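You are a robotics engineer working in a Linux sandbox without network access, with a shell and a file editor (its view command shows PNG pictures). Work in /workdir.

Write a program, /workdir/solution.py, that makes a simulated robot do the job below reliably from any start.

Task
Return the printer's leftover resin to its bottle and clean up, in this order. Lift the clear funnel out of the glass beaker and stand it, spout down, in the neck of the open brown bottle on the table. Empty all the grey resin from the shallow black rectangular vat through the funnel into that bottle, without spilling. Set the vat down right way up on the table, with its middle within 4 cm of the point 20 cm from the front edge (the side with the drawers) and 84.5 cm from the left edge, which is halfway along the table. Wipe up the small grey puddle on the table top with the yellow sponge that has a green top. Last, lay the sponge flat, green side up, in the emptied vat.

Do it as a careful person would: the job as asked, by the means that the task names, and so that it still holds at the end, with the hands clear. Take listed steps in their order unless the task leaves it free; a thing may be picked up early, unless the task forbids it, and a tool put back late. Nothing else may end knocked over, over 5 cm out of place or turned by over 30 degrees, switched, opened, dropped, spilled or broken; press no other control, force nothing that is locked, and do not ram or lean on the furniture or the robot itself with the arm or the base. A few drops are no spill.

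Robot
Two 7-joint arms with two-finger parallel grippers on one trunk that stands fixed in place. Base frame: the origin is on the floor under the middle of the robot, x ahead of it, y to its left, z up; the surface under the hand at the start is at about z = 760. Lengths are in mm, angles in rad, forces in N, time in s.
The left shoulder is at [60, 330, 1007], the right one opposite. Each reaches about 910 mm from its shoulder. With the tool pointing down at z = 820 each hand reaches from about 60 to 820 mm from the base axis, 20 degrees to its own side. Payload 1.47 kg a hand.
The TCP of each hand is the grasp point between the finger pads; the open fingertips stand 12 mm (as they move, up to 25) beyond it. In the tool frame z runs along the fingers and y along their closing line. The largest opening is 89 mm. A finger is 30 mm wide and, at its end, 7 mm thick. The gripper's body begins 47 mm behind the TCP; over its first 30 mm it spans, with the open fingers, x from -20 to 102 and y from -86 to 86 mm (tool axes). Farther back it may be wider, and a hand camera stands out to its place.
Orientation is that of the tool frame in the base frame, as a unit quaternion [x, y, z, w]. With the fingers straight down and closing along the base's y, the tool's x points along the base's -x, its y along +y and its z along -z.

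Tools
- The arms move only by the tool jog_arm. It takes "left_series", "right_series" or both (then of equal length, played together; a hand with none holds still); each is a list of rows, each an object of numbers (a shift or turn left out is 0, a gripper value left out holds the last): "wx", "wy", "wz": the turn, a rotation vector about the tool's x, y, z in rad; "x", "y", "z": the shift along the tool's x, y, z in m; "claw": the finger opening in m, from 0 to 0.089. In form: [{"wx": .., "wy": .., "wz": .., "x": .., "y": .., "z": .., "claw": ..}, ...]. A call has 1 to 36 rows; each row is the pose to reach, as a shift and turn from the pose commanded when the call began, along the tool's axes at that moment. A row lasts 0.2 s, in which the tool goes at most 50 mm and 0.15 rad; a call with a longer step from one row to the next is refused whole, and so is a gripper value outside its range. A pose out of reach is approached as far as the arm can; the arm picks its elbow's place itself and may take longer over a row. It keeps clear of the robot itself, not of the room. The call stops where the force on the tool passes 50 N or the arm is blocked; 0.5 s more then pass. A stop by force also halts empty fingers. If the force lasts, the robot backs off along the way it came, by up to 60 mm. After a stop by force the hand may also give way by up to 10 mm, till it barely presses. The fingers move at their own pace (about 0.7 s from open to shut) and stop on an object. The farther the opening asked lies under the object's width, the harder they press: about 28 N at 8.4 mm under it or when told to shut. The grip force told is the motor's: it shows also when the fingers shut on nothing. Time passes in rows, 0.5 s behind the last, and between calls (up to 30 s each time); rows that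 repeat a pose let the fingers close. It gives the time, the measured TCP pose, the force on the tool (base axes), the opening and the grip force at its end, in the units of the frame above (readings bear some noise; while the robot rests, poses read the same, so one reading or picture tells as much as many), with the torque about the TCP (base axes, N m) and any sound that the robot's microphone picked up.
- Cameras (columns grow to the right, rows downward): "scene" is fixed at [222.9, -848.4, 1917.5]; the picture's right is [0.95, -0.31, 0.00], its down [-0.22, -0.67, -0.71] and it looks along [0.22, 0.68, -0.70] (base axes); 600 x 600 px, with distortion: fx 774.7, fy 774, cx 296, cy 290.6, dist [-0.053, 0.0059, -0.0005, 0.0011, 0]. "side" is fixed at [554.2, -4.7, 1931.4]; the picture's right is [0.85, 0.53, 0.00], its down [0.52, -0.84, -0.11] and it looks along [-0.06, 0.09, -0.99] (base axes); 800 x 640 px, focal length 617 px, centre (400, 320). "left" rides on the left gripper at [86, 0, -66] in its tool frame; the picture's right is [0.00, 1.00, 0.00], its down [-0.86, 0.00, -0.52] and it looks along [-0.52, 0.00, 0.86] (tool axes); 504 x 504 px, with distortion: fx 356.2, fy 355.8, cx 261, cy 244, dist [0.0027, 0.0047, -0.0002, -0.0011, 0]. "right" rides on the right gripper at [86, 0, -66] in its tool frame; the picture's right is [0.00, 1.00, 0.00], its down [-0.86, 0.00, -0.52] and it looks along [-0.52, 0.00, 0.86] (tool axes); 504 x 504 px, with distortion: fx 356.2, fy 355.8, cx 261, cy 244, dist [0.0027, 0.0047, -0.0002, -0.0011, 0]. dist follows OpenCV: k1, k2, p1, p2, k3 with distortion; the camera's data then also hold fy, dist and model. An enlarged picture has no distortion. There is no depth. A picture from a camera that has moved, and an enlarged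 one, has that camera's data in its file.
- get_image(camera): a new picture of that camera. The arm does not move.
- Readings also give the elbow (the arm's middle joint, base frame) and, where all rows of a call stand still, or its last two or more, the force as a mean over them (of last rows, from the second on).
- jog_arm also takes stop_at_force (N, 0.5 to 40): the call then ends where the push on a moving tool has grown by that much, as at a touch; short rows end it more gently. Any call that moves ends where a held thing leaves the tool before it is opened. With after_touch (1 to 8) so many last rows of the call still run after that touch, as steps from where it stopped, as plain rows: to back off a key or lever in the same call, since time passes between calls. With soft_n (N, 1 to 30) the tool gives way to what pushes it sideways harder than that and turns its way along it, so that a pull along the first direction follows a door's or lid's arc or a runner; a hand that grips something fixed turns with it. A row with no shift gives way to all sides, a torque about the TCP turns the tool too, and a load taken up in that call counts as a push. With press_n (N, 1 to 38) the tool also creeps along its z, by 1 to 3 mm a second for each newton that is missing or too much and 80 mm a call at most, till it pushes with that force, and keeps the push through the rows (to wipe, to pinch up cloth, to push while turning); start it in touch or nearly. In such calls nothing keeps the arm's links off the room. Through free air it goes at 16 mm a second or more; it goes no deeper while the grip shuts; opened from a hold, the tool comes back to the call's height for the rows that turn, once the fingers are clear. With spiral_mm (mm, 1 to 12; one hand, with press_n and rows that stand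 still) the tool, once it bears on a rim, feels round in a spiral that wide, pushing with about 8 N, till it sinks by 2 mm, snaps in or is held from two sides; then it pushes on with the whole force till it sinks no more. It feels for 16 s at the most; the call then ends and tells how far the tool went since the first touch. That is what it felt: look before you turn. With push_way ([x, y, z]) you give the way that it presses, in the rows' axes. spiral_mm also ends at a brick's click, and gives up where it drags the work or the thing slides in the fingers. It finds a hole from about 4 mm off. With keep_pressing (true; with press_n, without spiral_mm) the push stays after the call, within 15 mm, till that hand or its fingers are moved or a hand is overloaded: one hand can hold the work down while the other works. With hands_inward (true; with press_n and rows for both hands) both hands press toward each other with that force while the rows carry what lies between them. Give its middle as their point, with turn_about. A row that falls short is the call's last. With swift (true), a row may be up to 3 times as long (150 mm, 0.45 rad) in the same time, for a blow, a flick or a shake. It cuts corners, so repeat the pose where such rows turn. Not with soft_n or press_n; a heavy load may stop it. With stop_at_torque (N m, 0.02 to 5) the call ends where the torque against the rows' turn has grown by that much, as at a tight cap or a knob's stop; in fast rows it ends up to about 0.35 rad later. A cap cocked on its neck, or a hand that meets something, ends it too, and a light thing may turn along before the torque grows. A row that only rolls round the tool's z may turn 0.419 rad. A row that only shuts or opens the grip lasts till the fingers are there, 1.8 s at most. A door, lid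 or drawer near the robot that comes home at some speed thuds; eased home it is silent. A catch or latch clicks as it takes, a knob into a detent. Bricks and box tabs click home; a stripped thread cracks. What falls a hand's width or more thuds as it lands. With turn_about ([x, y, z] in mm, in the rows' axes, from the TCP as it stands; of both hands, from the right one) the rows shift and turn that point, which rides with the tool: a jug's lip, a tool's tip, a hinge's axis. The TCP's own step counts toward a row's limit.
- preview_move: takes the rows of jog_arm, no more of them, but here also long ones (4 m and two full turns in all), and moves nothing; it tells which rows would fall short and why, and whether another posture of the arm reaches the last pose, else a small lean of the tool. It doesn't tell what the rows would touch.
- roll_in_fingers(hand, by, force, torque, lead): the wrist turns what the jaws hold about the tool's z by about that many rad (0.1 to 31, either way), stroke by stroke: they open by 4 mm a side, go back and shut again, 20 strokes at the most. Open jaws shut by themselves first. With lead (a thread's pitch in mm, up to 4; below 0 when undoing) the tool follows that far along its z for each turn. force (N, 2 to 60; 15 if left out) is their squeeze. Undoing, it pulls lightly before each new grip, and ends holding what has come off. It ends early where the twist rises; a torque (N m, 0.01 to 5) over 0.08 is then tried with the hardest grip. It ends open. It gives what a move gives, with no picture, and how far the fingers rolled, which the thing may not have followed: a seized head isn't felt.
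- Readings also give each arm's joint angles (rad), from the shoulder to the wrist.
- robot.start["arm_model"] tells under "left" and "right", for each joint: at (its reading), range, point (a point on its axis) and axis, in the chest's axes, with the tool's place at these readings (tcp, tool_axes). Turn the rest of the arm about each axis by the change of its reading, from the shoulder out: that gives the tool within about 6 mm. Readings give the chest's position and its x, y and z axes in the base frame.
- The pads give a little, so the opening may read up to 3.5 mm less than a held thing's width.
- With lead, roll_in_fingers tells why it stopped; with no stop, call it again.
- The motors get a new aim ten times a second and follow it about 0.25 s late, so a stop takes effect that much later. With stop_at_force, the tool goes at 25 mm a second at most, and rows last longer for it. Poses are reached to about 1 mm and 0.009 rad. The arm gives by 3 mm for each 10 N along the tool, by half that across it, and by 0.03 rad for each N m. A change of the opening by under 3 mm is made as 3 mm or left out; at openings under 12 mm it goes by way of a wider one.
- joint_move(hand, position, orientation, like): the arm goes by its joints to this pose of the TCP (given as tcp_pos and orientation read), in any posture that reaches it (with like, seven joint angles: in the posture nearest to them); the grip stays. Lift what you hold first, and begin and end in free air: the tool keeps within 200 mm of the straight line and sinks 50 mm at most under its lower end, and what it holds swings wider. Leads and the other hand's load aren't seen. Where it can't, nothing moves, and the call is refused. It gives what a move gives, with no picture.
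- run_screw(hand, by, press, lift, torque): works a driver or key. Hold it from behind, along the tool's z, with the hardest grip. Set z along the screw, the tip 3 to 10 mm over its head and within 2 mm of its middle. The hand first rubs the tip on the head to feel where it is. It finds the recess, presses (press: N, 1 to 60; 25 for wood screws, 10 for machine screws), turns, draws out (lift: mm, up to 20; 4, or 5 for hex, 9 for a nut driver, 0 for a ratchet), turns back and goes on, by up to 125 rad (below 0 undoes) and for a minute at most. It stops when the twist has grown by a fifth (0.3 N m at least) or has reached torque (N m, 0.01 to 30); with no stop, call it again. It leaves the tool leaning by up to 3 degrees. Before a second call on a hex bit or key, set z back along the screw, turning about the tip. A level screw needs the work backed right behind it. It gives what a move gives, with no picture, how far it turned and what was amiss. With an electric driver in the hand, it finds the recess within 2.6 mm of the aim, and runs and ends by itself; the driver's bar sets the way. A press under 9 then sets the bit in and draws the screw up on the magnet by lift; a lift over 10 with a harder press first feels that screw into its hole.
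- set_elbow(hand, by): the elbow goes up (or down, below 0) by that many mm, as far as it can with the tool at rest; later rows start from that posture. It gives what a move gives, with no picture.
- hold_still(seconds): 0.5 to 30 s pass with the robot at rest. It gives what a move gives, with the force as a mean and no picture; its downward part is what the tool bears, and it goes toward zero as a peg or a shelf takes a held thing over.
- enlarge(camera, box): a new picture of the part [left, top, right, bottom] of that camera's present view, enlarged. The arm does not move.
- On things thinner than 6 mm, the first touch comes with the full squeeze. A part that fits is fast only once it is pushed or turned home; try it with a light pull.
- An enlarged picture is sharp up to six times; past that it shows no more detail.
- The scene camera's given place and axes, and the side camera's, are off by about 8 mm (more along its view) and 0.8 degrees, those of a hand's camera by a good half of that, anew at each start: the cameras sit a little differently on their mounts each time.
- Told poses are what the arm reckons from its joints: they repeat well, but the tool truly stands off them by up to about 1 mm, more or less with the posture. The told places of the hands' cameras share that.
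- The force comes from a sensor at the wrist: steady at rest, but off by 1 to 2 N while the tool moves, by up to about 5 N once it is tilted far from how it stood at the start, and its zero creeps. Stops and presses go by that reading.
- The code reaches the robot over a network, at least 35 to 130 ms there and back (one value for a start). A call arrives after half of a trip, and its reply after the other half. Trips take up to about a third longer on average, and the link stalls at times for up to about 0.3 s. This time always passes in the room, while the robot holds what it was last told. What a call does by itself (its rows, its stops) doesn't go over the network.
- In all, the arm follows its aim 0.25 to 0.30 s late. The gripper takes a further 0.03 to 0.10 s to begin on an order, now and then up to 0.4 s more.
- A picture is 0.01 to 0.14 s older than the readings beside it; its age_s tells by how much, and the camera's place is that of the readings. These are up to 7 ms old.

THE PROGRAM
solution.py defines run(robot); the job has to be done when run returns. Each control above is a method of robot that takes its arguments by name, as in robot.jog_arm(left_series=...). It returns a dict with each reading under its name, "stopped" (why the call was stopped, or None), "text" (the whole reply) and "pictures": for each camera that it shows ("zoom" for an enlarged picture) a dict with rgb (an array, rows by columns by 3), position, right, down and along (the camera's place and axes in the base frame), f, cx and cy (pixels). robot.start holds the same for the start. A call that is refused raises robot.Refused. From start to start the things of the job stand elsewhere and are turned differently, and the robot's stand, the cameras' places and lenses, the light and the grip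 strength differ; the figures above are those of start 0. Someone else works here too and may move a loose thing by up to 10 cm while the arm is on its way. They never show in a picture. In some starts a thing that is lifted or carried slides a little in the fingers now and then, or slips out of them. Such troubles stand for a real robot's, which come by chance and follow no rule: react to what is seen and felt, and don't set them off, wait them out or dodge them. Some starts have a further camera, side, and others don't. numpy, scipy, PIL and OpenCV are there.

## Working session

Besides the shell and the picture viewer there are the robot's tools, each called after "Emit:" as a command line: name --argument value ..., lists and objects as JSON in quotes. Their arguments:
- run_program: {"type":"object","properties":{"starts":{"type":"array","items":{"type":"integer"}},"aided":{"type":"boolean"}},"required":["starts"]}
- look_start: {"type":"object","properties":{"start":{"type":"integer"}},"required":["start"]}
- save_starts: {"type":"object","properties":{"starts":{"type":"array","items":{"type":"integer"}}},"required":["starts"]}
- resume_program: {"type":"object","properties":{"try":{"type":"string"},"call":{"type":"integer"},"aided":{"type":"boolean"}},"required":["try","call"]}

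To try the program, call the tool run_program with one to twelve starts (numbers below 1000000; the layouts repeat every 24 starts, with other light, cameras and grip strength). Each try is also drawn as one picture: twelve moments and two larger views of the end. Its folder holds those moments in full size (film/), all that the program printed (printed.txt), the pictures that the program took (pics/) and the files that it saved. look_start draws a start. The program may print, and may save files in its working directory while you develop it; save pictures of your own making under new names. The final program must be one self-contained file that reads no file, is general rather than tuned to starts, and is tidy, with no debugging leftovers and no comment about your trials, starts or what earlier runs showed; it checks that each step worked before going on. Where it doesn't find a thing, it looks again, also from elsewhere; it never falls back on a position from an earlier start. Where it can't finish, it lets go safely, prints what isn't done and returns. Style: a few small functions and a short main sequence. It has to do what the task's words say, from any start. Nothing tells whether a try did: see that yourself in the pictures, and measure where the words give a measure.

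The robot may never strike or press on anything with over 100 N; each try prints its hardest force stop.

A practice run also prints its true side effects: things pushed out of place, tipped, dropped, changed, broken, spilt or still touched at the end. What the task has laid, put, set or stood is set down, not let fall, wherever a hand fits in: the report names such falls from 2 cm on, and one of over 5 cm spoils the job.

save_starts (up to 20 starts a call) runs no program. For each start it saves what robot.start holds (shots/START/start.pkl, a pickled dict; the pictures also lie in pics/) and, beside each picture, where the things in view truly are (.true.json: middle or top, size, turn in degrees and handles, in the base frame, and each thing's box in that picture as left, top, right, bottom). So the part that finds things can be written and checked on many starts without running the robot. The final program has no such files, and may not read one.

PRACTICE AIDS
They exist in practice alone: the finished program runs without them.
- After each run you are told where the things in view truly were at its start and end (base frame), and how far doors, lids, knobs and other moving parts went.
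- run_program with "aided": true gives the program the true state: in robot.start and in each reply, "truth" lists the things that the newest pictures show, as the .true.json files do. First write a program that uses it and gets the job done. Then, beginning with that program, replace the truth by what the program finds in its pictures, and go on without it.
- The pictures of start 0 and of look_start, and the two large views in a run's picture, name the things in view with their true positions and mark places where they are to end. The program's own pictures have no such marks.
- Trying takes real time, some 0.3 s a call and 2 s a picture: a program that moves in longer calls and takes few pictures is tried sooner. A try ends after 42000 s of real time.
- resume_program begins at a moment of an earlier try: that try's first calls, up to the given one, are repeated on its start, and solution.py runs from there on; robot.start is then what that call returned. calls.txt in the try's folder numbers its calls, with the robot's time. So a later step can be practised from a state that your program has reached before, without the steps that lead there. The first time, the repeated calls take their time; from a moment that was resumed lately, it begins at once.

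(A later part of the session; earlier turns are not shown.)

```bash
cd /workdir; cat > dump.py <<'E'
import pickle, json, glob, numpy as np
for s in range(40):
    d=pickle.load(open(f'shots/{s}/start.pkl','rb'))
    T={}
    for f in glob.glob(f'shots/{s}/pics/*.true.json'):
        for t in json.load(open(f))['things']: T[t['name']]=t
    g=lambda n,k: T.get(n,{}).get(k)
    print(s,'side' in d['pictures'],'fun',g('funnel','centre'),g('funnel','size'),g('funnel','yaw'),'vat',g('resin vat','centre'),g('resin vat','size'),g('resin vat','yaw'),'bot',g('grey resin bottle','centre'),g('grey resin bottle','size'),'sp',g('sponge','centre'),'tab',g('table top','top'),g('table top','size'),g('table top','yaw'), [k for k in T if k not in('funnel','resin vat','grey resin bottle','sponge','table top','vat')])
for s in range(40):
    d=pickle.load(open(f'shots/{s}/start.pkl','rb'))
    print(s,d['left_tcp_pos'],d['left_orientation'],d['right_tcp_pos'],d['right_orientation'],d['chest position'],d['pictures']['scene']['position'],d['pictures']['left']['f'],d['pictures']['left']['rgb'].shape,d['pictures']['scene']['rgb'].shape)
E
python3 dump.py
```

```text
0 True fun [540.0, 245.0, 831.0] [97.0, 88.0, 86.0] -90.0 vat [605.0, -210.0, 773.0] [181.0, 110.0, 27.0] 143.0 bot [723.0, 97.0, 844.0] [75.0, 75.0, 168.0] sp [381.0, 175.0, 776.0] tab [682.0, -137.0, 760.0] [1667.0, 775.0] -90.0 []
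1 True fun [540.0, 296.0, 831.0] [97.0, 88.0, 86.0] -90.0 vat [607.0, -162.0, 773.0] [181.0, 110.0, 27.0] 162.0 bot [783.0, -30.0, 844.0] [75.0, 75.0, 168.0] sp [684.0, 201.0, 776.0] tab [683.0, -86.0, 760.0] [1667.0, 775.0] -90.0 []
2 True fun [490.0, 295.0, 831.0] [97.0, 88.0, 86.0] -90.0 vat [508.0, -155.0, 773.0] [181.0, 110.0, 27.0] 108.0 bot [658.0, 220.0, 844.0] [75.0, 75.0, 168.0] sp [520.0, 180.0, 776.0] tab [632.0, -87.0, 760.0] [1667.0, 775.0] -90.0 ['resin bottle']
3 True fun [440.0, 245.0, 831.0] [97.0, 88.0, 86.0] -90.0 vat [473.0, -195.0, 773.0] [181.0, 110.0, 27.0] 21.0 bot [607.0, 155.0, 844.0] [75.0, 75.0, 168.0] sp [451.0, 141.0, 776.0] tab [582.0, -137.0, 760.0] [1667.0, 775.0] -90.0 []
4 True fun [540.0, 295.0, 831.0] [97.0, 88.0, 86.0] -90.0 vat [568.0, -165.0, 773.0] [181.0, 110.0, 27.0] -159.0 bot [693.0, 205.0, 844.0] [75.0, 75.0, 168.0] sp [431.0, 306.0, 776.0] tab [682.0, -87.0, 760.0] [1667.0, 775.0] -90.0 ['resin bottle']
5 True fun [540.0, 245.0, 831.0] [97.0, 88.0, 86.0] -90.0 vat [529.0, -221.0, 773.0] [181.0, 110.0, 27.0] -86.0 bot [707.0, 156.0, 844.0] [75.0, 75.0, 168.0] sp [405.0, 202.0, 776.0] tab [682.0, -137.0, 760.0] [1667.0, 775.0] -90.0 []
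6 True fun [490.0, 296.0, 831.0] [97.0, 88.0, 86.0] -90.0 vat [532.0, -140.0, 773.0] [181.0, 110.0, 27.0] 20.0 bot [644.0, 199.0, 844.0] [75.0, 75.0, 168.0] sp [330.0, 272.0, 776.0] tab [633.0, -86.0, 760.0] [1667.0, 775.0] -90.0 ['resin bottle']
7 True fun [440.0, 246.0, 831.0] [97.0, 88.0, 86.0] -90.0 vat [495.0, -201.0, 773.0] [181.0, 110.0, 27.0] 44.0 bot [610.0, 158.0, 844.0] [75.0, 75.0, 168.0] sp [459.0, 30.0, 776.0] tab [582.0, -136.0, 760.0] [1667.0, 775.0] -90.0 ['lamp swing arm', 'spray trigger']
8 True fun [490.0, 246.0, 831.0] [97.0, 88.0, 86.0] -90.0 vat [525.0, -196.0, 773.0] [181.0, 110.0, 27.0] 168.0 bot [637.0, 147.0, 844.0] [75.0, 75.0, 168.0] sp [334.0, 210.0, 776.0] tab [633.0, -136.0, 760.0] [1667.0, 775.0] -90.0 ['resin bottle']
9 True fun [540.0, 295.0, 831.0] [97.0, 88.0, 86.0] -90.0 vat [547.0, -151.0, 773.0] [181.0, 110.0, 27.0] -81.0 bot [741.0, 203.0, 844.0] [75.0, 75.0, 168.0] sp [408.0, 303.0, 776.0] tab [682.0, -87.0, 760.0] [1667.0, 775.0] -90.0 ['resin bottle']
10 True fun [540.0, 245.0, 831.0] [97.0, 88.0, 86.0] -90.0 vat [576.0, -218.0, 773.0] [181.0, 110.0, 27.0] 118.0 bot [723.0, 97.0, 844.0] [75.0, 75.0, 168.0] sp [570.0, 130.0, 776.0] tab [682.0, -137.0, 760.0] [1667.0, 775.0] -90.0 []
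11 True fun [540.0, 296.0, 831.0] [97.0, 88.0, 86.0] -90.0 vat [542.0, -173.0, 773.0] [181.0, 110.0, 27.0] -102.0 bot [677.0, 194.0, 844.0] [75.0, 75.0, 168.0] sp [342.0, 198.0, 776.0] tab [683.0, -86.0, 760.0] [1667.0, 775.0] -90.0 []
12 True fun [540.0, 295.0, 831.0] [97.0, 88.0, 86.0] -90.0 vat [568.0, -179.0, 773.0] [181.0, 110.0, 27.0] -21.0 bot [723.0, 147.0, 844.0] [75.0, 75.0, 168.0] sp [424.0, 322.0, 776.0] tab [682.0, -87.0, 760.0] [1667.0, 775.0] -90.0 ['resin bottle']
13 True fun [540.0, 245.0, 831.0] [97.0, 88.0, 86.0] -90.0 vat [533.0, -231.0, 773.0] [181.0, 110.0, 27.0] -3.0 bot [785.0, -86.0, 844.0] [75.0, 75.0, 168.0] sp [406.0, 213.0, 776.0] tab [682.0, -137.0, 760.0] [1667.0, 775.0] -90.0 []
14 True fun [540.0, 245.0, 831.0] [97.0, 88.0, 86.0] -90.0 vat [531.0, -209.0, 773.0] [181.0, 110.0, 27.0] -149.0 bot [723.0, 97.0, 844.0] [75.0, 75.0, 168.0] sp [618.0, 131.0, 776.0] tab [682.0, -137.0, 760.0] [1667.0, 775.0] -90.0 []
15 True fun [490.0, 245.0, 831.0] [97.0, 88.0, 86.0] -90.0 vat [514.0, -204.0, 773.0] [181.0, 110.0, 27.0] -90.0 bot [555.0, 129.0, 844.0] [75.0, 75.0, 168.0] sp [319.0, 186.0, 776.0] tab [632.0, -137.0, 760.0] [1667.0, 775.0] -90.0 ['resin bottle', 'lab beaker']
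16 True fun [490.0, 245.0, 831.0] [97.0, 88.0, 86.0] -90.0 vat [515.0, -204.0, 773.0] [181.0, 110.0, 27.0] 108.0 bot [572.0, 145.0, 844.0] [75.0, 75.0, 168.0] sp [328.0, 227.0, 776.0] tab [632.0, -137.0, 760.0] [1667.0, 775.0] -90.0 ['lamp swing arm']
17 True fun [490.0, 245.0, 831.0] [97.0, 88.0, 86.0] -90.0 vat [513.0, -183.0, 773.0] [181.0, 110.0, 27.0] 175.0 bot [669.0, 134.0, 844.0] [75.0, 75.0, 168.0] sp [556.0, 140.0, 776.0] tab [632.0, -137.0, 760.0] [1667.0, 775.0] -90.0 ['resin bottle', 'lamp swing arm']
18 True fun [490.0, 245.0, 831.0] [97.0, 88.0, 86.0] -90.0 vat [490.0, -244.0, 773.0] [181.0, 110.0, 27.0] -172.0 bot [614.0, 154.0, 844.0] [75.0, 75.0, 168.0] sp [302.0, 246.0, 776.0] tab [632.0, -137.0, 760.0] [1667.0, 775.0] -90.0 []
19 True fun [540.0, 195.0, 831.0] [97.0, 88.0, 86.0] -90.0 vat [575.0, -270.0, 773.0] [181.0, 110.0, 27.0] 92.0 bot [723.0, 47.0, 844.0] [75.0, 75.0, 168.0] sp [570.0, 80.0, 776.0] tab [682.0, -187.0, 760.0] [1667.0, 775.0] -90.0 []
20 True fun [490.0, 195.0, 831.0] [97.0, 88.0, 86.0] -90.0 vat [468.0, -203.0, 773.0] [181.0, 110.0, 27.0] 101.0 bot [641.0, 80.0, 844.0] [75.0, 75.0, 168.0] sp [520.0, 80.0, 776.0] tab [632.0, -187.0, 760.0] [1667.0, 775.0] -90.0 []
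21 True fun [440.0, 245.0, 831.0] [97.0, 88.0, 86.0] -90.0 vat [490.0, -208.0, 773.0] [181.0, 110.0, 27.0] 93.0 bot [609.0, 155.0, 844.0] [75.0, 75.0, 168.0] sp [470.0, 130.0, 776.0] tab [582.0, -137.0, 760.0] [1667.0, 775.0] -90.0 []
22 True fun [490.0, 296.0, 831.0] [97.0, 88.0, 86.0] -90.0 vat [482.0, -147.0, 773.0] [181.0, 110.0, 27.0] 12.0 bot [632.0, 188.0, 844.0] [75.0, 75.0, 168.0] sp [340.0, 293.0, 776.0] tab [633.0, -86.0, 760.0] [1667.0, 775.0] -90.0 []
23 True fun [490.0, 296.0, 831.0] [97.0, 88.0, 86.0] -90.0 vat [545.0, -132.0, 773.0] [181.0, 110.0, 27.0] -162.0 bot [689.0, 209.0, 844.0] [75.0, 75.0, 168.0] sp [570.0, 198.0, 776.0] tab [633.0, -86.0, 760.0] [1667.0, 775.0] -90.0 ['resin bottle']
24 True fun [540.0, 245.0, 831.0] [97.0, 88.0, 86.0] -90.0 vat [605.0, -210.0, 773.0] [181.0, 110.0, 27.0] 143.0 bot [723.0, 97.0, 844.0] [75.0, 75.0, 168.0] sp [381.0, 175.0, 776.0] tab [682.0, -137.0, 760.0] [1667.0, 775.0] -90.0 []
25 True fun [540.0, 296.0, 831.0] [97.0, 88.0, 86.0] -90.0 vat [607.0, -162.0, 773.0] [181.0, 110.0, 27.0] 162.0 bot [783.0, -30.0, 844.0] [75.0, 75.0, 168.0] sp [684.0, 201.0, 776.0] tab [683.0, -86.0, 760.0] [1667.0, 775.0] -90.0 ['resin bottle']
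26 True fun [490.0, 295.0, 831.0] [97.0, 88.0, 86.0] -90.0 vat [508.0, -155.0, 773.0] [181.0, 110.0, 27.0] 108.0 bot [658.0, 220.0, 844.0] [75.0, 75.0, 168.0] sp [520.0, 180.0, 776.0] tab [632.0, -87.0, 760.0] [1667.0, 775.0] -90.0 ['resin bottle', 'lamp swing arm']
27 True fun [440.0, 245.0, 831.0] [97.0, 88.0, 86.0] -90.0 vat [473.0, -195.0, 773.0] [181.0, 110.0, 27.0] 21.0 bot [607.0, 155.0, 844.0] [75.0, 75.0, 168.0] sp [451.0, 141.0, 776.0] tab [582.0, -137.0, 760.0] [1667.0, 775.0] -90.0 ['lamp swing arm']
28 True fun [540.0, 296.0, 831.0] [97.0, 88.0, 86.0] -90.0 vat [568.0, -165.0, 773.0] [181.0, 110.0, 27.0] -159.0 bot [693.0, 205.0, 844.0] [75.0, 75.0, 168.0] sp [431.0, 306.0, 776.0] tab [683.0, -86.0, 760.0] [1667.0, 775.0] -90.0 []
29 True fun [540.0, 245.0, 831.0] [97.0, 88.0, 86.0] -90.0 vat [529.0, -221.0, 773.0] [181.0, 110.0, 27.0] -86.0 bot [707.0, 156.0, 844.0] [75.0, 75.0, 168.0] sp [405.0, 202.0, 776.0] tab [682.0, -137.0, 760.0] [1667.0, 775.0] -90.0 ['resin bottle']
30 True fun [490.0, 295.0, 831.0] [97.0, 88.0, 86.0] -90.0 vat [532.0, -140.0, 773.0] [181.0, 110.0, 27.0] 20.0 bot [644.0, 199.0, 844.0] [75.0, 75.0, 168.0] sp [330.0, 272.0, 776.0] tab [632.0, -87.0, 760.0] [1667.0, 775.0] -90.0 []
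31 True fun [440.0, 245.0, 831.0] [97.0, 88.0, 86.0] -90.0 vat [495.0, -201.0, 773.0] [181.0, 110.0, 27.0] 44.0 bot [610.0, 158.0, 844.0] [75.0, 75.0, 168.0] sp [459.0, 30.0, 776.0] tab [582.0, -137.0, 760.0] [1667.0, 775.0] -90.0 ['resin bottle', 'lamp swing arm', 'spray trigger']
32 True fun [490.0, 245.0, 831.0] [97.0, 88.0, 86.0] -90.0 vat [525.0, -196.0, 773.0] [181.0, 110.0, 27.0] 168.0 bot [637.0, 147.0, 844.0] [75.0, 75.0, 168.0] sp [334.0, 210.0, 776.0] tab [632.0, -137.0, 760.0] [1667.0, 775.0] -90.0 []
33 True fun [540.0, 295.0, 831.0] [97.0, 88.0, 86.0] -90.0 vat [547.0, -151.0, 773.0] [181.0, 110.0, 27.0] -81.0 bot [741.0, 203.0, 844.0] [75.0, 75.0, 168.0] sp [408.0, 303.0, 776.0] tab [682.0, -87.0, 760.0] [1667.0, 775.0] -90.0 ['resin bottle']
34 True fun [540.0, 245.0, 831.0] [97.0, 88.0, 86.0] -90.0 vat [576.0, -218.0, 773.0] [181.0, 110.0, 27.0] 118.0 bot [723.0, 97.0, 844.0] [75.0, 75.0, 168.0] sp [570.0, 130.0, 776.0] tab [682.0, -137.0, 760.0] [1667.0, 775.0] -90.0 ['resin bottle']
35 True fun [540.0, 295.0, 831.0] [97.0, 88.0, 86.0] -90.0 vat [542.0, -173.0, 773.0] [181.0, 110.0, 27.0] -102.0 bot [677.0, 194.0, 844.0] [75.0, 75.0, 168.0] sp [342.0, 198.0, 776.0] tab [682.0, -87.0, 760.0] [1667.0, 775.0] -90.0 []
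36 True fun [540.0, 296.0, 831.0] [97.0, 88.0, 86.0] -90.0 vat [568.0, -179.0, 773.0] [181.0, 110.0, 27.0] -21.0 bot [723.0, 147.0, 844.0] [75.0, 75.0, 168.0] sp [424.0, 322.0, 776.0] tab [683.0, -86.0, 760.0] [1667.0, 775.0] -90.0 []
37 True fun [540.0, 245.0, 831.0] [97.0, 88.0, 86.0] -90.0 vat [533.0, -231.0, 773.0] [181.0, 110.0, 27.0] -3.0 bot [785.0, -86.0, 844.0] [75.0, 75.0, 168.0] sp [406.0, 213.0, 776.0] tab [682.0, -137.0, 760.0] [1667.0, 775.0] -90.0 ['resin bottle']
38 True fun [540.0, 246.0, 831.0] [97.0, 88.0, 86.0] -90.0 vat [531.0, -209.0, 773.0] [181.0, 110.0, 27.0] -149.0 bot [723.0, 97.0, 844.0] [75.0, 75.0, 168.0] sp [618.0, 131.0, 776.0] tab [683.0, -136.0, 760.0] [1667.0, 775.0] -90.0 ['resin bottle']
39 True fun [490.0, 246.0, 831.0] [97.0, 88.0, 86.0] -90.0 vat [514.0, -204.0, 773.0] [181.0, 110.0, 27.0] -90.0 bot [555.0, 129.0, 844.0] [75.0, 75.0, 168.0] sp [319.0, 186.0, 776.0] tab [633.0, -136.0, 760.0] [1667.0, 775.0] -90.0 ['resin bottle']
0 [290.2, 135.6, 1307.0] [0.0, 1.0, -0.001, 0.001] [307.9, -88.3, 1259.8] [0.0, 1.0, 0.0, 0.0] [0.1, 0.0, 1007.0] [ 222.9 -848.4 1917.5] 356.2 (504, 504, 3) (600, 600, 3)
1 [289.4, 139.1, 1306.3] [-0.001, 1.0, -0.001, 0.001] [379.6, -95.6, 1179.2] [0.0, 1.0, 0.0, 0.001] [0.1, 0.0, 1006.9] [ 582.9  679.5 1640.8] 356.2 (504, 504, 3) (600, 600, 3)
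2 [305.3, 244.9, 1267.4] [0.0, 1.0, -0.001, 0.0] [308.0, -87.6, 1271.1] [-0.001, 1.0, 0.001, 0.0] [0.1, -0.1, 1007.0] [ 970.8  142.1 1709.5] 356.2 (504, 504, 3) (600, 600, 3)
3 [333.0, 206.5, 1282.0] [-0.003, 1.0, 0.0, -0.001] [315.3, -56.4, 1254.6] [0.0, 1.0, 0.0, 0.0] [0.0, -0.1, 1007.2] [ 710.7  465.  1703.5] 356.2 (504, 504, 3) (600, 600, 3)
4 [269.3, 173.9, 1297.1] [0.0, 1.0, 0.0, 0.0] [385.9, -66.1, 1179.1] [0.002, 1.0, -0.002, 0.0] [0.1, -0.1, 1006.9] [ 217.2  486.6 1756.5] 356.2 (504, 504, 3) (600, 600, 3)
5 [339.8, 195.0, 1225.4] [0.001, 1.0, 0.003, 0.0] [311.3, -78.2, 1260.9] [0.002, 1.0, 0.0, 0.0] [0.1, -0.1, 1007.1] [ 348.7 -634.6 1602.1] 356.2 (504, 504, 3) (600, 600, 3)
6 [315.1, 233.1, 1278.2] [-0.001, 1.0, 0.001, 0.0] [317.6, -41.7, 1179.4] [0.001, 1.0, 0.001, 0.0] [-0.1, 0.0, 1007.2] [ 335.7 -663.7 1523.4] 356.2 (504, 504, 3) (600, 600, 3)
7 [291.3, 133.3, 1272.8] [0.0, 1.0, 0.0, 0.001] [379.7, -94.6, 1178.4] [0.001, 1.0, -0.001, -0.001] [-0.2, -0.0, 1007.1] [ 203.7  602.7 1662.2] 356.2 (504, 504, 3) (600, 600, 3)
8 [335.1, 203.2, 1252.3] [0.0, 1.0, 0.0, 0.0] [315.2, -54.0, 1255.0] [-0.001, 1.0, 0.0, -0.001] [-0.1, 0.0, 1006.9] [ 218.5 -698.6 1495.2] 356.2 (504, 504, 3) (600, 600, 3)
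9 [245.2, 206.4, 1301.0] [0.0, 1.0, 0.001, -0.001] [318.1, -39.0, 1178.9] [0.0, 1.0, 0.0, 0.0] [0.2, 0.0, 1007.0] [ 659.4  523.3 1734.9] 356.2 (504, 504, 3) (600, 600, 3)
10 [297.2, 119.5, 1264.5] [0.0, 1.0, -0.001, 0.0] [308.6, -84.9, 1259.9] [-0.001, 1.0, 0.0, -0.001] [0.1, -0.1, 1007.0] [ 322.9  712.2 1506.5] 356.2 (504, 504, 3) (600, 600, 3)
11 [281.1, 154.0, 1296.4] [0.0, 1.0, 0.0, 0.0] [314.7, -61.6, 1259.7] [0.001, 1.0, 0.001, 0.001] [0.1, 0.1, 1007.1] [ 829.4  521.9 1659.9] 356.2 (504, 504, 3) (600, 600, 3)
12 [269.6, 172.8, 1301.1] [0.0, 1.0, 0.0, 0.0] [380.5, -91.7, 1178.5] [0.0, 1.0, 0.0, 0.0] [0.1, -0.1, 1007.0] [ 661.4  994.4 1829.3] 356.2 (504, 504, 3) (600, 600, 3)
13 [371.4, 123.6, 1232.6] [0.0, 1.0, 0.0, 0.0] [362.0, -147.5, 1213.5] [0.0, 1.0, 0.001, 0.0] [-0.1, -0.1, 1006.9] [ 356.6 -656.4 1576.5] 356.2 (504, 504, 3) (600, 600, 3)
14 [365.3, 141.0, 1210.8] [0.001, 1.0, 0.0, 0.0] [311.4, -73.9, 1275.7] [0.0, 1.0, 0.0, 0.0] [0.1, 0.0, 1007.1] [ 380.6 -526.9 1715.1] 356.2 (504, 504, 3) (600, 600, 3)
15 [333.4, 205.2, 1204.1] [0.0, 1.0, 0.001, 0.001] [313.7, -66.0, 1252.3] [-0.001, 1.0, 0.001, 0.001] [-0.1, -0.2, 1007.2] [ -205.6 -1245.9  1898.5] 356.2 (504, 504, 3) (600, 600, 3)
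16 [334.4, 204.0, 1247.2] [0.0, 1.0, 0.0, 0.0] [372.8, -119.0, 1215.4] [0.0, 1.0, -0.001, 0.0] [0.0, 0.0, 1007.0] [ 878.1  589.8 1473.8] 356.2 (504, 504, 3) (600, 600, 3)
17 [291.5, 132.7, 1297.9] [0.0, 1.0, 0.0, 0.0] [373.0, -120.7, 1178.8] [0.001, 1.0, -0.001, -0.001] [0.1, 0.1, 1007.1] [ 119.8  606.6 1577.7] 356.2 (504, 504, 3) (600, 600, 3)
18 [347.0, 181.9, 1233.5] [0.0, 1.0, 0.0, 0.0] [384.2, -76.0, 1179.5] [0.001, 1.0, 0.001, 0.0] [0.0, 0.1, 1006.9] [ 921.   243.3 1704.5] 356.2 (504, 504, 3) (600, 600, 3)
19 [361.4, 149.7, 1250.6] [0.001, 1.0, 0.0, -0.001] [366.2, -138.4, 1204.0] [0.001, 1.0, 0.0, 0.0] [-0.1, 0.0, 1006.9] [ 671.9  585.7 1582.3] 356.2 (504, 504, 3) (600, 600, 3)
20 [295.6, 123.7, 1262.7] [0.0, 1.0, 0.0, 0.0] [351.5, -172.6, 1212.7] [0.0, 1.0, 0.0, 0.0] [0.1, -0.0, 1006.8] [1000.9  417.9 1439.9] 356.2 (504, 504, 3) (600, 600, 3)
21 [270.0, 172.2, 1303.7] [0.0, 1.0, 0.0, 0.001] [306.2, -94.4, 1255.9] [-0.001, 1.0, 0.001, 0.0] [0.0, -0.1, 1007.1] [ 741.7  590.7 1558.3] 356.2 (504, 504, 3) (600, 600, 3)
22 [304.7, 245.1, 1248.2] [-0.002, 1.0, -0.003, 0.0] [315.2, -61.3, 1235.5] [0.002, 1.0, 0.0, 0.002] [-0.1, 0.1, 1007.0] [ 535.1 -546.1 1628.5] 356.2 (504, 504, 3) (600, 600, 3)
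23 [307.0, 243.0, 1256.9] [0.0, 1.0, 0.0, 0.0] [318.4, -36.6, 1178.6] [0.0, 1.0, 0.0, 0.0] [0.1, 0.1, 1006.9] [ 330.1  798.1 1489.3] 356.2 (504, 504, 3) (600, 600, 3)
24 [275.3, 164.4, 1306.2] [-0.001, 1.0, 0.0, 0.0] [294.9, -125.4, 1305.7] [0.001, 1.0, 0.0, 0.0] [0.1, -0.0, 1007.1] [ 386.1  760.2 1486.4] 356.2 (504, 504, 3) (600, 600, 3)
25 [275.2, 163.2, 1298.9] [0.001, 1.0, 0.0, -0.001] [308.9, -85.0, 1284.7] [0.0, 1.0, 0.0, 0.0] [0.0, -0.0, 1007.0] [ 852.6  465.1 1732.6] 356.2 (504, 504, 3) (600, 600, 3)
26 [316.5, 231.1, 1257.7] [0.0, 1.0, 0.0, 0.0] [377.3, -103.8, 1203.6] [0.001, 1.0, 0.0, -0.002] [0.1, -0.2, 1007.0] [ 634.9  557.9 1704.5] 356.2 (504, 504, 3) (600, 600, 3)
27 [318.6, 227.3, 1242.9] [0.001, 1.0, 0.0, 0.0] [373.9, -117.5, 1242.8] [0.001, 1.0, 0.0, 0.0] [-0.0, -0.0, 1006.9] [ 919.3  136.2 1713.5] 356.2 (504, 504, 3) (600, 600, 3)
28 [340.0, 194.6, 1203.3] [0.0, 1.0, 0.0, 0.0] [314.9, -57.5, 1262.9] [0.0, 1.0, 0.001, -0.001] [0.2, -0.1, 1007.0] [ 694.   585.6 1705.7] 356.2 (504, 504, 3) (600, 600, 3)
29 [275.6, 163.3, 1288.6] [0.001, 1.0, 0.0, 0.0] [312.7, -69.7, 1260.0] [0.0, 1.0, 0.001, 0.0] [0.0, 0.1, 1007.2] [ 174.9 -644.1 1522.7] 356.2 (504, 504, 3) (600, 600, 3)
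30 [303.7, 247.2, 1230.5] [0.0, 1.0, -0.001, 0.001] [319.0, -31.3, 1209.7] [0.001, 1.0, 0.0, 0.0] [0.2, -0.0, 1006.9] [ 377.3 -490.8 1718.8] 356.2 (504, 504, 3) (600, 600, 3)
31 [334.1, 203.9, 1246.3] [0.0, 1.0, 0.0, 0.0] [380.5, -92.5, 1179.0] [0.0, 1.0, 0.0, 0.0] [-0.1, 0.1, 1007.0] [ 755.8  431.3 1718.2] 356.2 (504, 504, 3) (600, 600, 3)
32 [289.4, 137.3, 1277.9] [0.0, 1.0, 0.0, 0.0] [302.2, -103.8, 1270.3] [-0.001, 1.0, 0.0, -0.001] [0.1, 0.0, 1006.9] [ 626.9  643.7 1603. ] 356.2 (504, 504, 3) (600, 600, 3)
33 [338.3, 197.1, 1205.1] [0.0, 1.0, -0.001, 0.0] [381.4, -88.5, 1228.4] [0.0, 1.0, 0.0, 0.0] [0.0, 0.0, 1006.9] [ 490.2 -597.3 1598.9] 356.2 (504, 504, 3) (600, 600, 3)
34 [297.9, 117.9, 1293.5] [0.0, 1.0, 0.0, 0.0] [292.3, -130.9, 1267.5] [0.0, 1.0, 0.0, 0.0] [-0.1, 0.1, 1007.0] [ 768.2  433.  1742.1] 356.2 (504, 504, 3) (600, 600, 3)
35 [325.4, 218.3, 1213.8] [0.002, 1.0, 0.001, 0.001] [387.3, -55.5, 1256.1] [0.0, 1.0, 0.0, 0.0] [0.1, -0.0, 1007.1] [ 862.5  371.  1735.3] 356.2 (504, 504, 3) (600, 600, 3)
36 [320.1, 225.6, 1270.0] [0.0, 1.0, 0.0, 0.0] [310.1, -80.9, 1258.8] [0.0, 1.0, 0.001, 0.0] [0.1, 0.0, 1007.1] [ 417.2 -516.9 1714.6] 356.2 (504, 504, 3) (600, 600, 3)
37 [286.2, 144.1, 1293.6] [0.0, 1.0, 0.0, 0.0] [343.2, -187.6, 1211.0] [0.0, 1.0, 0.001, 0.0] [0.1, 0.1, 1007.1] [ 157.3 -896.  1772.9] 356.2 (504, 504, 3) (600, 600, 3)
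38 [297.4, 119.4, 1272.8] [0.0, 1.0, 0.0, 0.0] [303.2, -102.8, 1259.8] [0.0, 1.0, 0.0, 0.0] [0.1, -0.1, 1006.9] [ 489.3  552.6 1695.7] 356.2 (504, 504, 3) (600, 600, 3)
39 [277.9, 158.3, 1285.5] [0.0, 1.0, 0.0, 0.001] [383.5, -77.9, 1210.9] [0.0, 1.0, 0.0, 0.0] [-0.0, -0.1, 1007.0] [ 139.1 -664.1 1552.3] 356.2 (504, 504, 3) (600, 600, 3)
```

```bash
cd /workdir; mkdir -p v; cat > mont.py <<'E'
import sys, cv2, numpy as np
def mont(ims, cols, out, size=None, labels=None):
    r=[]
    for i,im in enumerate(ims):
        if isinstance(im,str): im=cv2.imread(im)
        if size: im=cv2.resize(im,size,interpolation=cv2.INTER_AREA)
        im=im.copy()
        if labels: cv2.putText(im,str(labels[i]),(5,22),0,0.7,(0,255,255),2)
        r.append(im)
    while len(r)%cols: r.append(np.zeros_like(r[0]))
    cv2.imwrite(out,np.vstack([np.hstack(r[i:i+cols]) for i in range(0,len(r),cols)]))
E
python3 -c "
from mont import *
mont([f'shots/{s}/pics/000_scene.png' for s in range(12)],4,'v/a.png',(480,480),list(range(12)))
mont([f'shots/{s}/pics/000_left.png' for s in range(12)],4,'v/b.png',(480,480),list(range(12)))
"
```

```text
(no output)
```

View /workdir/v/a.png

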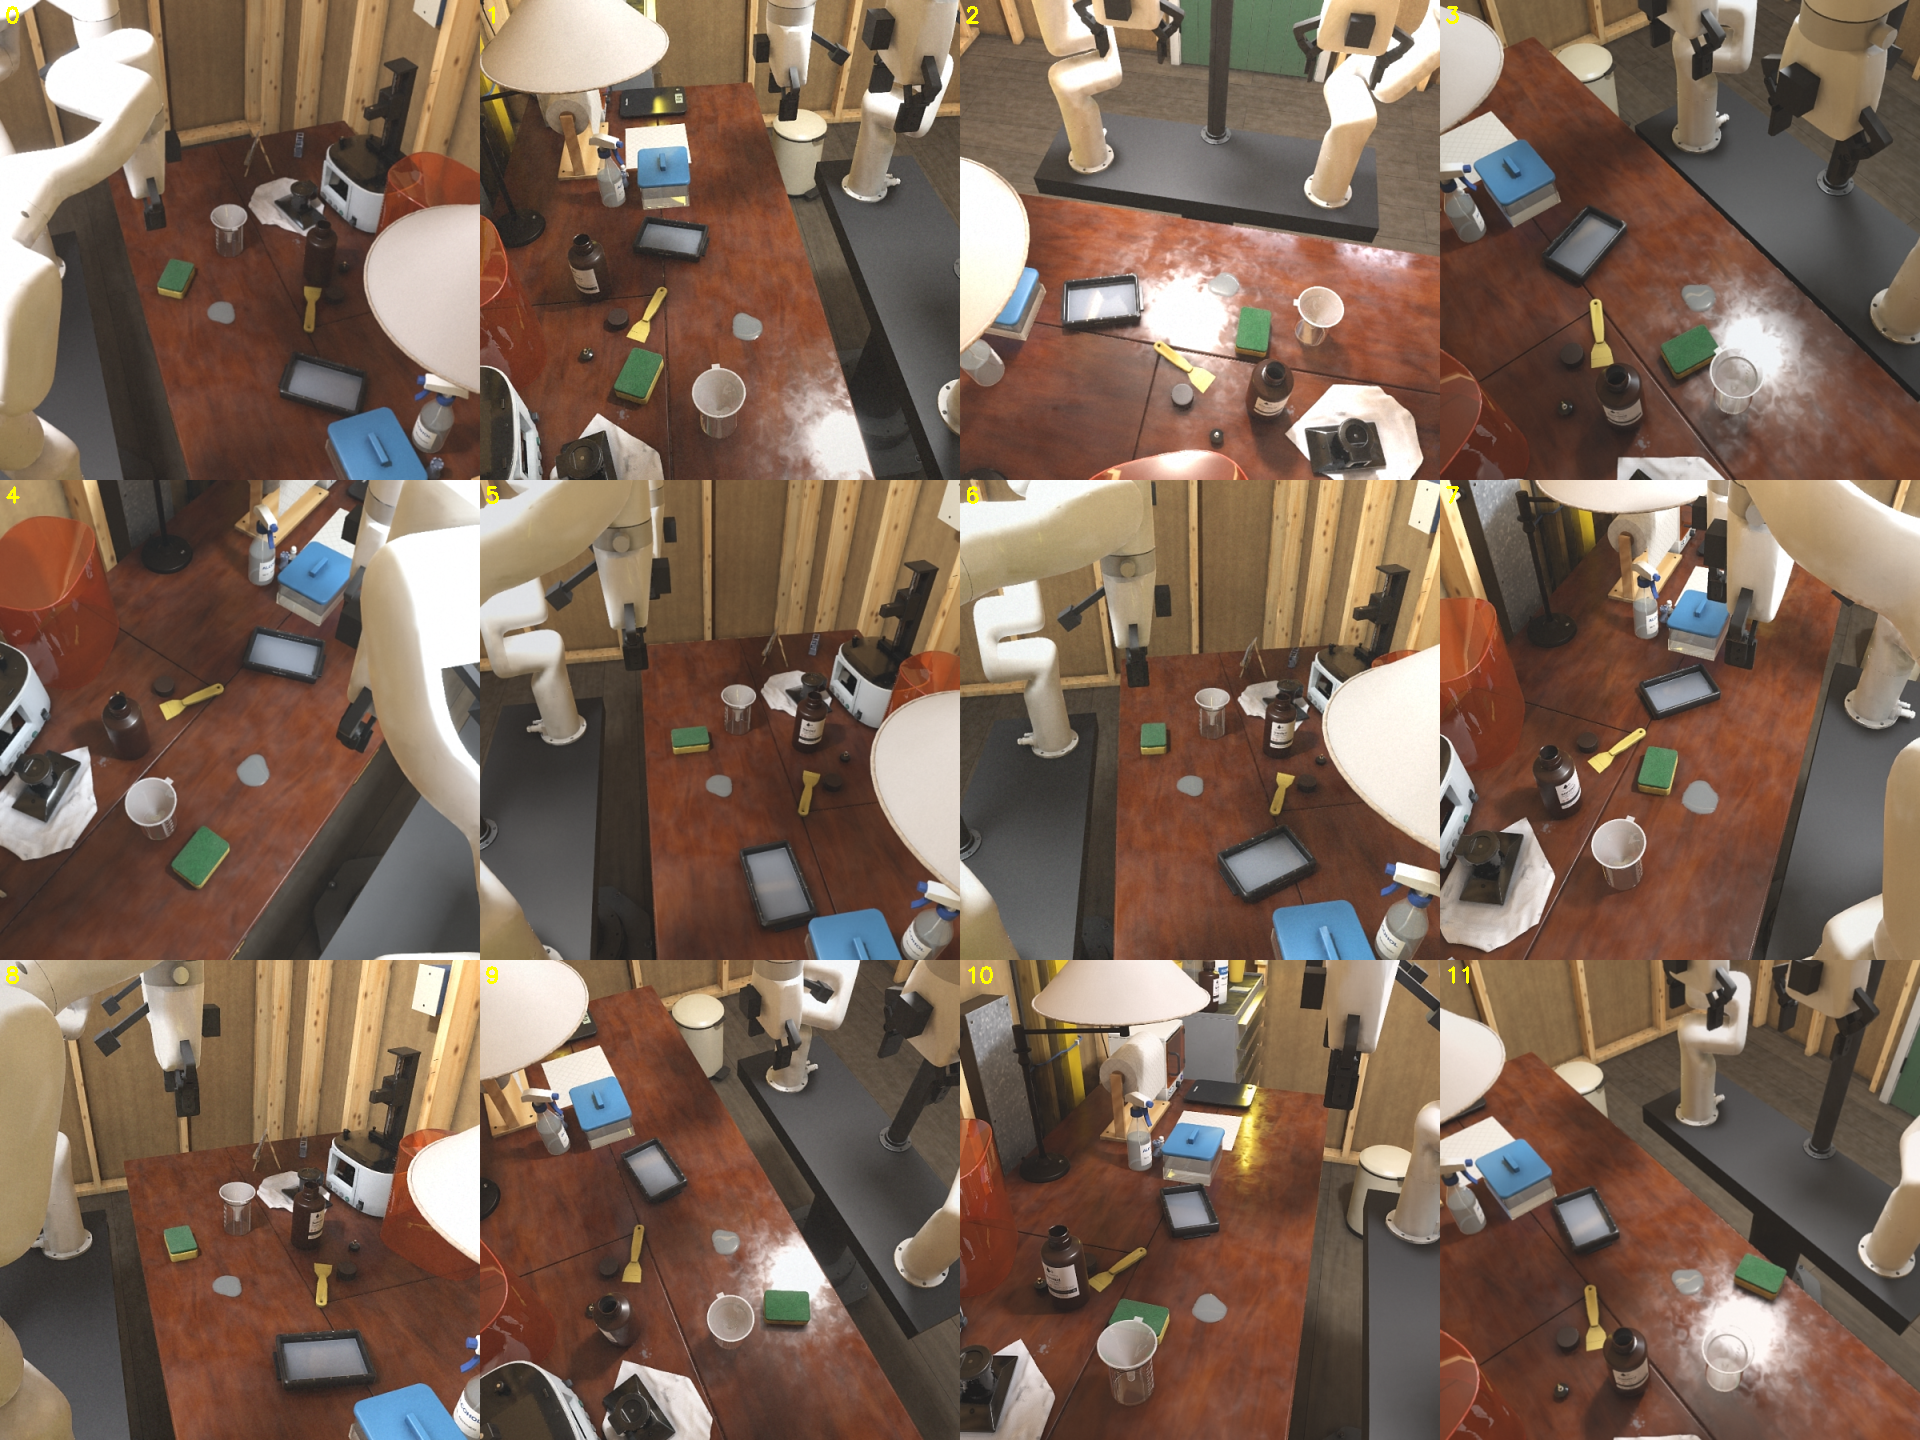

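View /workdir/v/b.png

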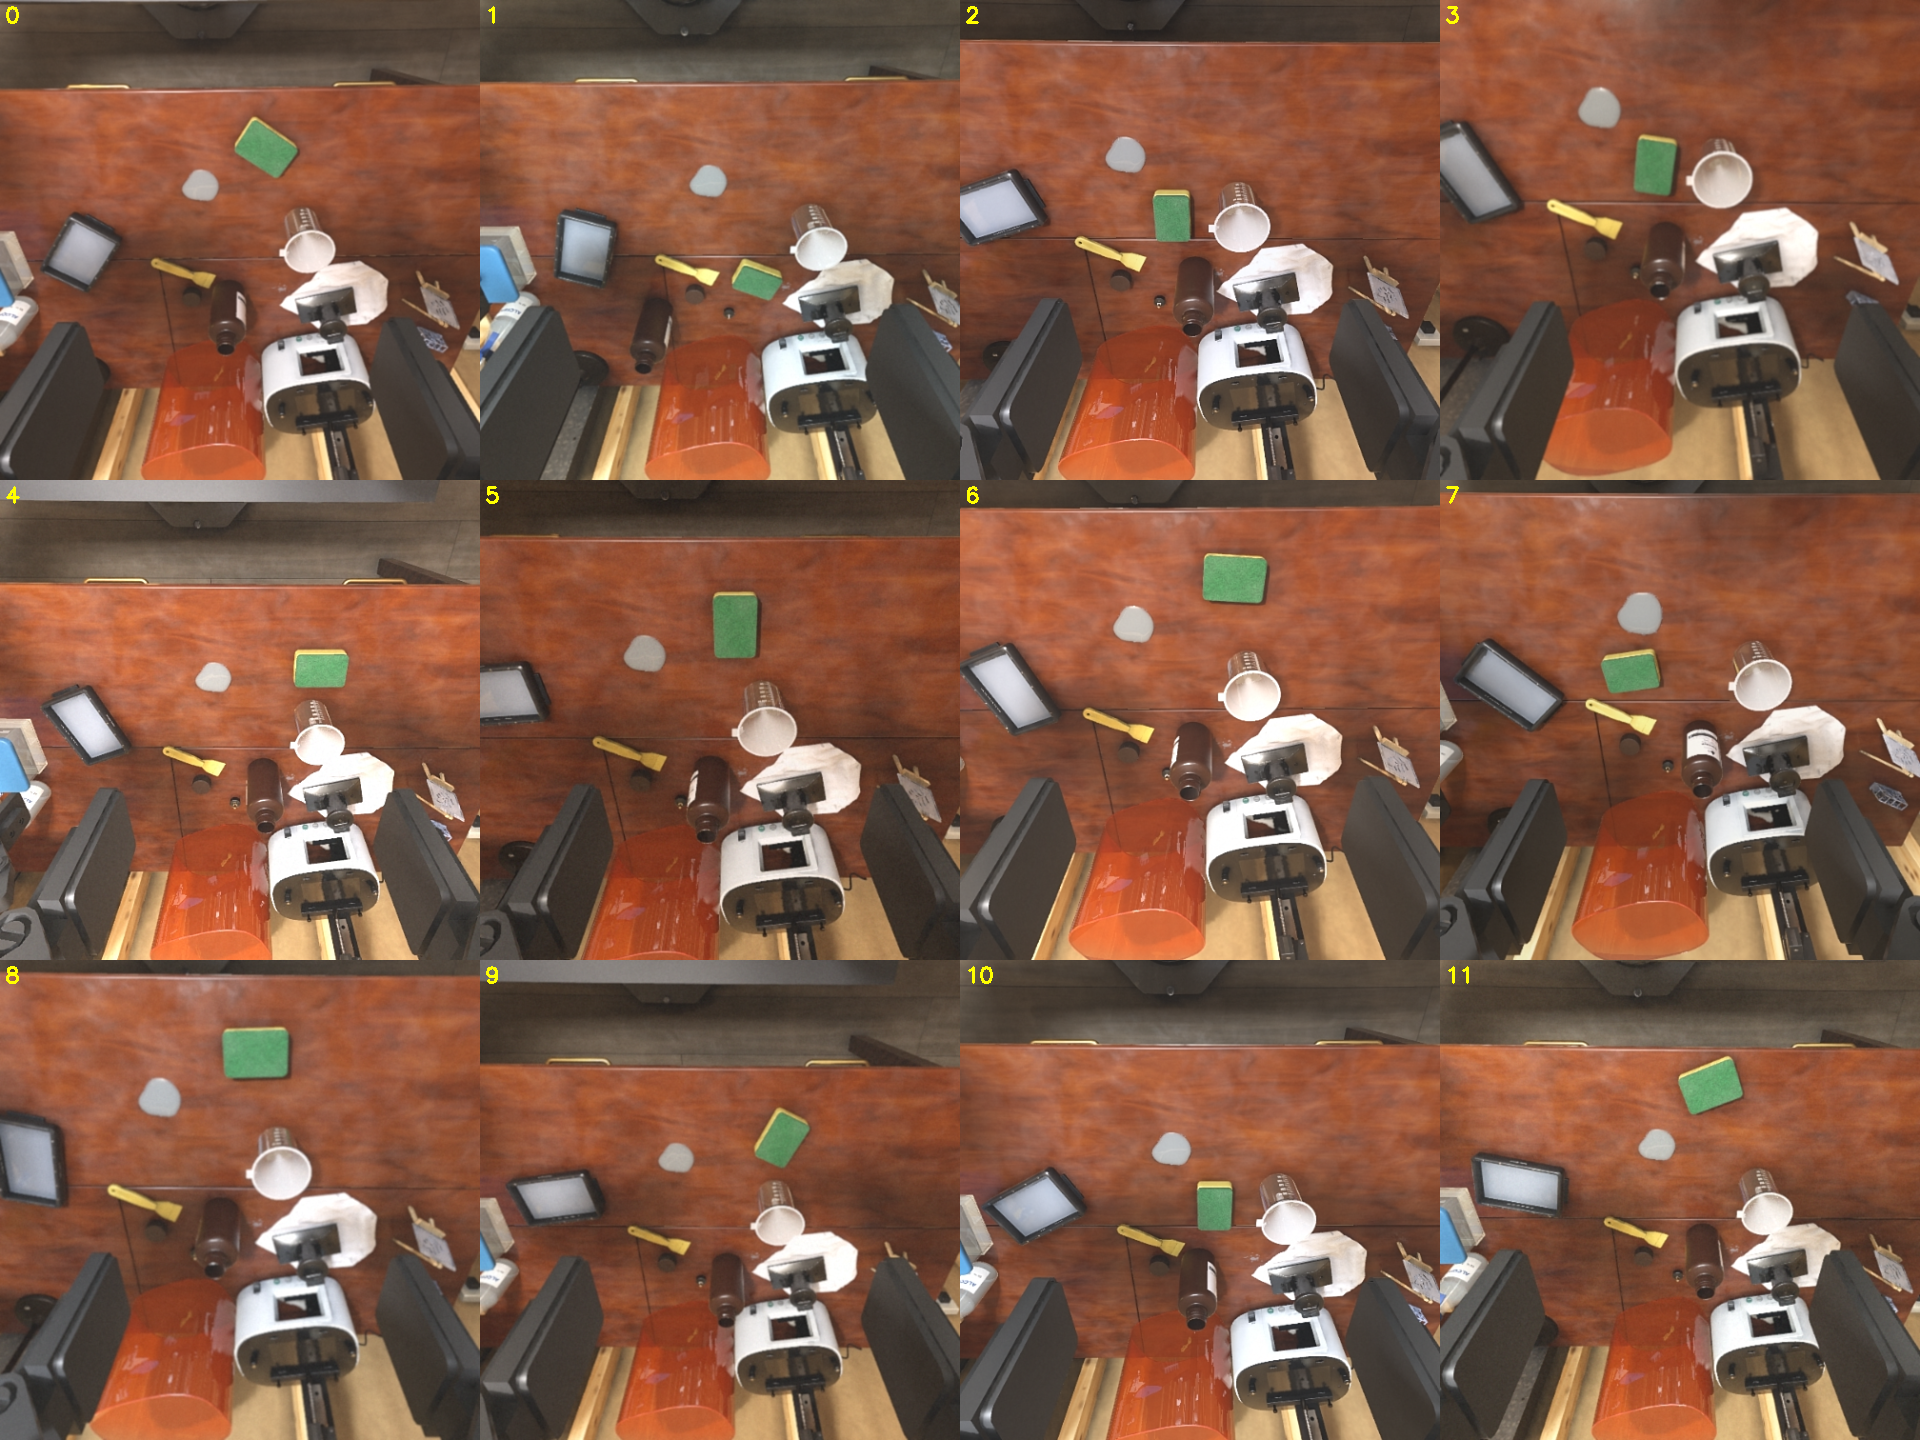

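```bash
cd /workdir; cat > base.py <<'E'
import numpy as np, cv2, pickle
from scipy.spatial.transform import Rotation as Rot
def A(*v): return np.array(v,float)
def unit(v): return np.asarray(v,float)/np.linalg.norm(v)
def rot(axis,deg): return Rot.from_rotvec(unit(axis)*np.radians(deg)).as_matrix()
DOWN=np.diag([-1.,1,-1])
X,Y,Z=np.eye(3)
def frame(z,y):
    z=unit(z); y=unit(y-z*(np.dot(y,z))); return np.column_stack([np.cross(y,z),y,z])
class Bot:
    def __init__(s,robot):
        s.r=robot; s.st=dict(robot.start); s.n=0
    def up(s,o):
        s.st.update({k:v for k,v in o.items() if k!='pictures'}); s.last=o
        if o.get('stopped'): print('STOPPED',o['stopped'])
        return o
    def pose(s,h): return np.array(s.st[h+'_tcp_pos']),Rot.from_quat(s.st[h+'_orientation']).as_matrix()
    def rows(s,h,poses,claw=None):
        p0,R0=s.pose(h); out=[]
        for p,R in poses:
            d=R0.T@(p-p0)/1000; w=Rot.from_matrix(R0.T@R).as_rotvec()
            r=dict(x=d[0],y=d[1],z=d[2],wx=w[0],wy=w[1],wz=w[2])
            if claw is not None: r['claw']=claw/1000
            out.append({k:float(v) for k,v in r.items()})
        return out
    def move(s,h,p,R=None,step=40,turn=0.12,claw=None,**kw):
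        p=np.array(p,float)
        for _ in range(20):
            p0,R0=s.pose(h)
            if R is None: R=R0
            w=Rot.from_matrix(R0.T@R).as_rotvec()
            n=int(max(1,np.ceil(np.linalg.norm(p-p0)/step),np.ceil(np.linalg.norm(w)/turn)))
            poses=[(p0+(p-p0)*i/n,R0@Rot.from_rotvec(w*i/n).as_matrix()) for i in range(1,min(n,36)+1)]
            o=s.up(s.r.jog_arm(**{h+'_series':s.rows(h,poses,claw)},**kw))
            if n<=36 or o['stopped']: break
        e=np.linalg.norm(s.pose(h)[0]-p)
        if e>3: print('short',h,p,s.pose(h)[0],o['text'][:400])
        return o
    def claw(s,h,mm,n=1):
        return s.up(s.r.jog_arm(**{h+'_series':[{'claw':mm/1000}]*n}))
    def pic(s,c,name=None,box=None):
        o=s.r.get_image(camera=c) if box is None else s.r.enlarge(camera=c,box=[int(b) for b in box])
        s.up(o)
        p=o['pictures'][c if box is None else 'zoom']
        if name: pickle.dump((p,o.get('truth'),{k:v for k,v in s.st.items() if k not in('pictures',)}),open(name+'.pkl','wb')); cv2.imwrite(name+'.png',p['rgb'][...,::-1])
        return p
    def truth(s,name):
        t=s.st['truth']
        if isinstance(t,dict): t=t['things']
        return [a for a in t if a['name']==name][0]
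CAMP=A(86,0,-66); CAMD=unit(A(-.5176,0,.8556))
def look_pose(target,dist,az,pitch):
    """camera looks at target from dist, heading az (deg), pitch below the horizon"""
    R=rot(Z,az)@rot(Y,pitch-58.83)@DOWN
    return np.array(target,float)-R@(CAMD*dist+CAMP),R
def proj(c,P):
    d=np.atleast_2d(P)-c['position']; z=d@c['along']; x=d@c['right']/z; y=d@c['down']/z
    return np.c_[c['cx']+c['f']*x,c['cy']+c.get('fy',c['f'])*y]
E
cat > p1.py <<'E'
def run(robot):
    b=Bot(robot)
    print(b.st['truth'])
    f=A(540,245,874); bo=A(723,97,928); v=A(605,-210,780)
    def shot(h,name,t,dist,az,pitch,r):
        b.move(h,*look_pose(t,dist,az,pitch))
        c=b.pic(h,name)
        u=proj(c,t)[0]; k=r*c['f']/dist
        z=b.pic(h,name+'z',[u[0]-k,u[1]-k,u[0]+k,u[1]+k])
        print(name,z['rgb'].shape,z['f'],b.last['time'])
    shot('right','vat_top',v,260,0,90,125)
    shot('right','vat_obl',v,260,0,45,110)
    shot('right','vat_obl2',v,260,53,40,110)
    b.move('right',A(350,-300,1150),DOWN)
    shot('left','fun_top',f,230,0,90,70)
    shot('left','fun_side',f-A(0,0,40),260,0,15,80)
    print(b.last['text'])
    b.move('left',A(400,200,1100),DOWN)
    shot('left','bot_side',bo-A(0,0,60),300,-20,25,110)
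    shot('left','bot_top',bo,220,-20,70,50)
    print(b.last['text'])
E
cat base.py p1.py > solution.py
```

```text
(no output)
```

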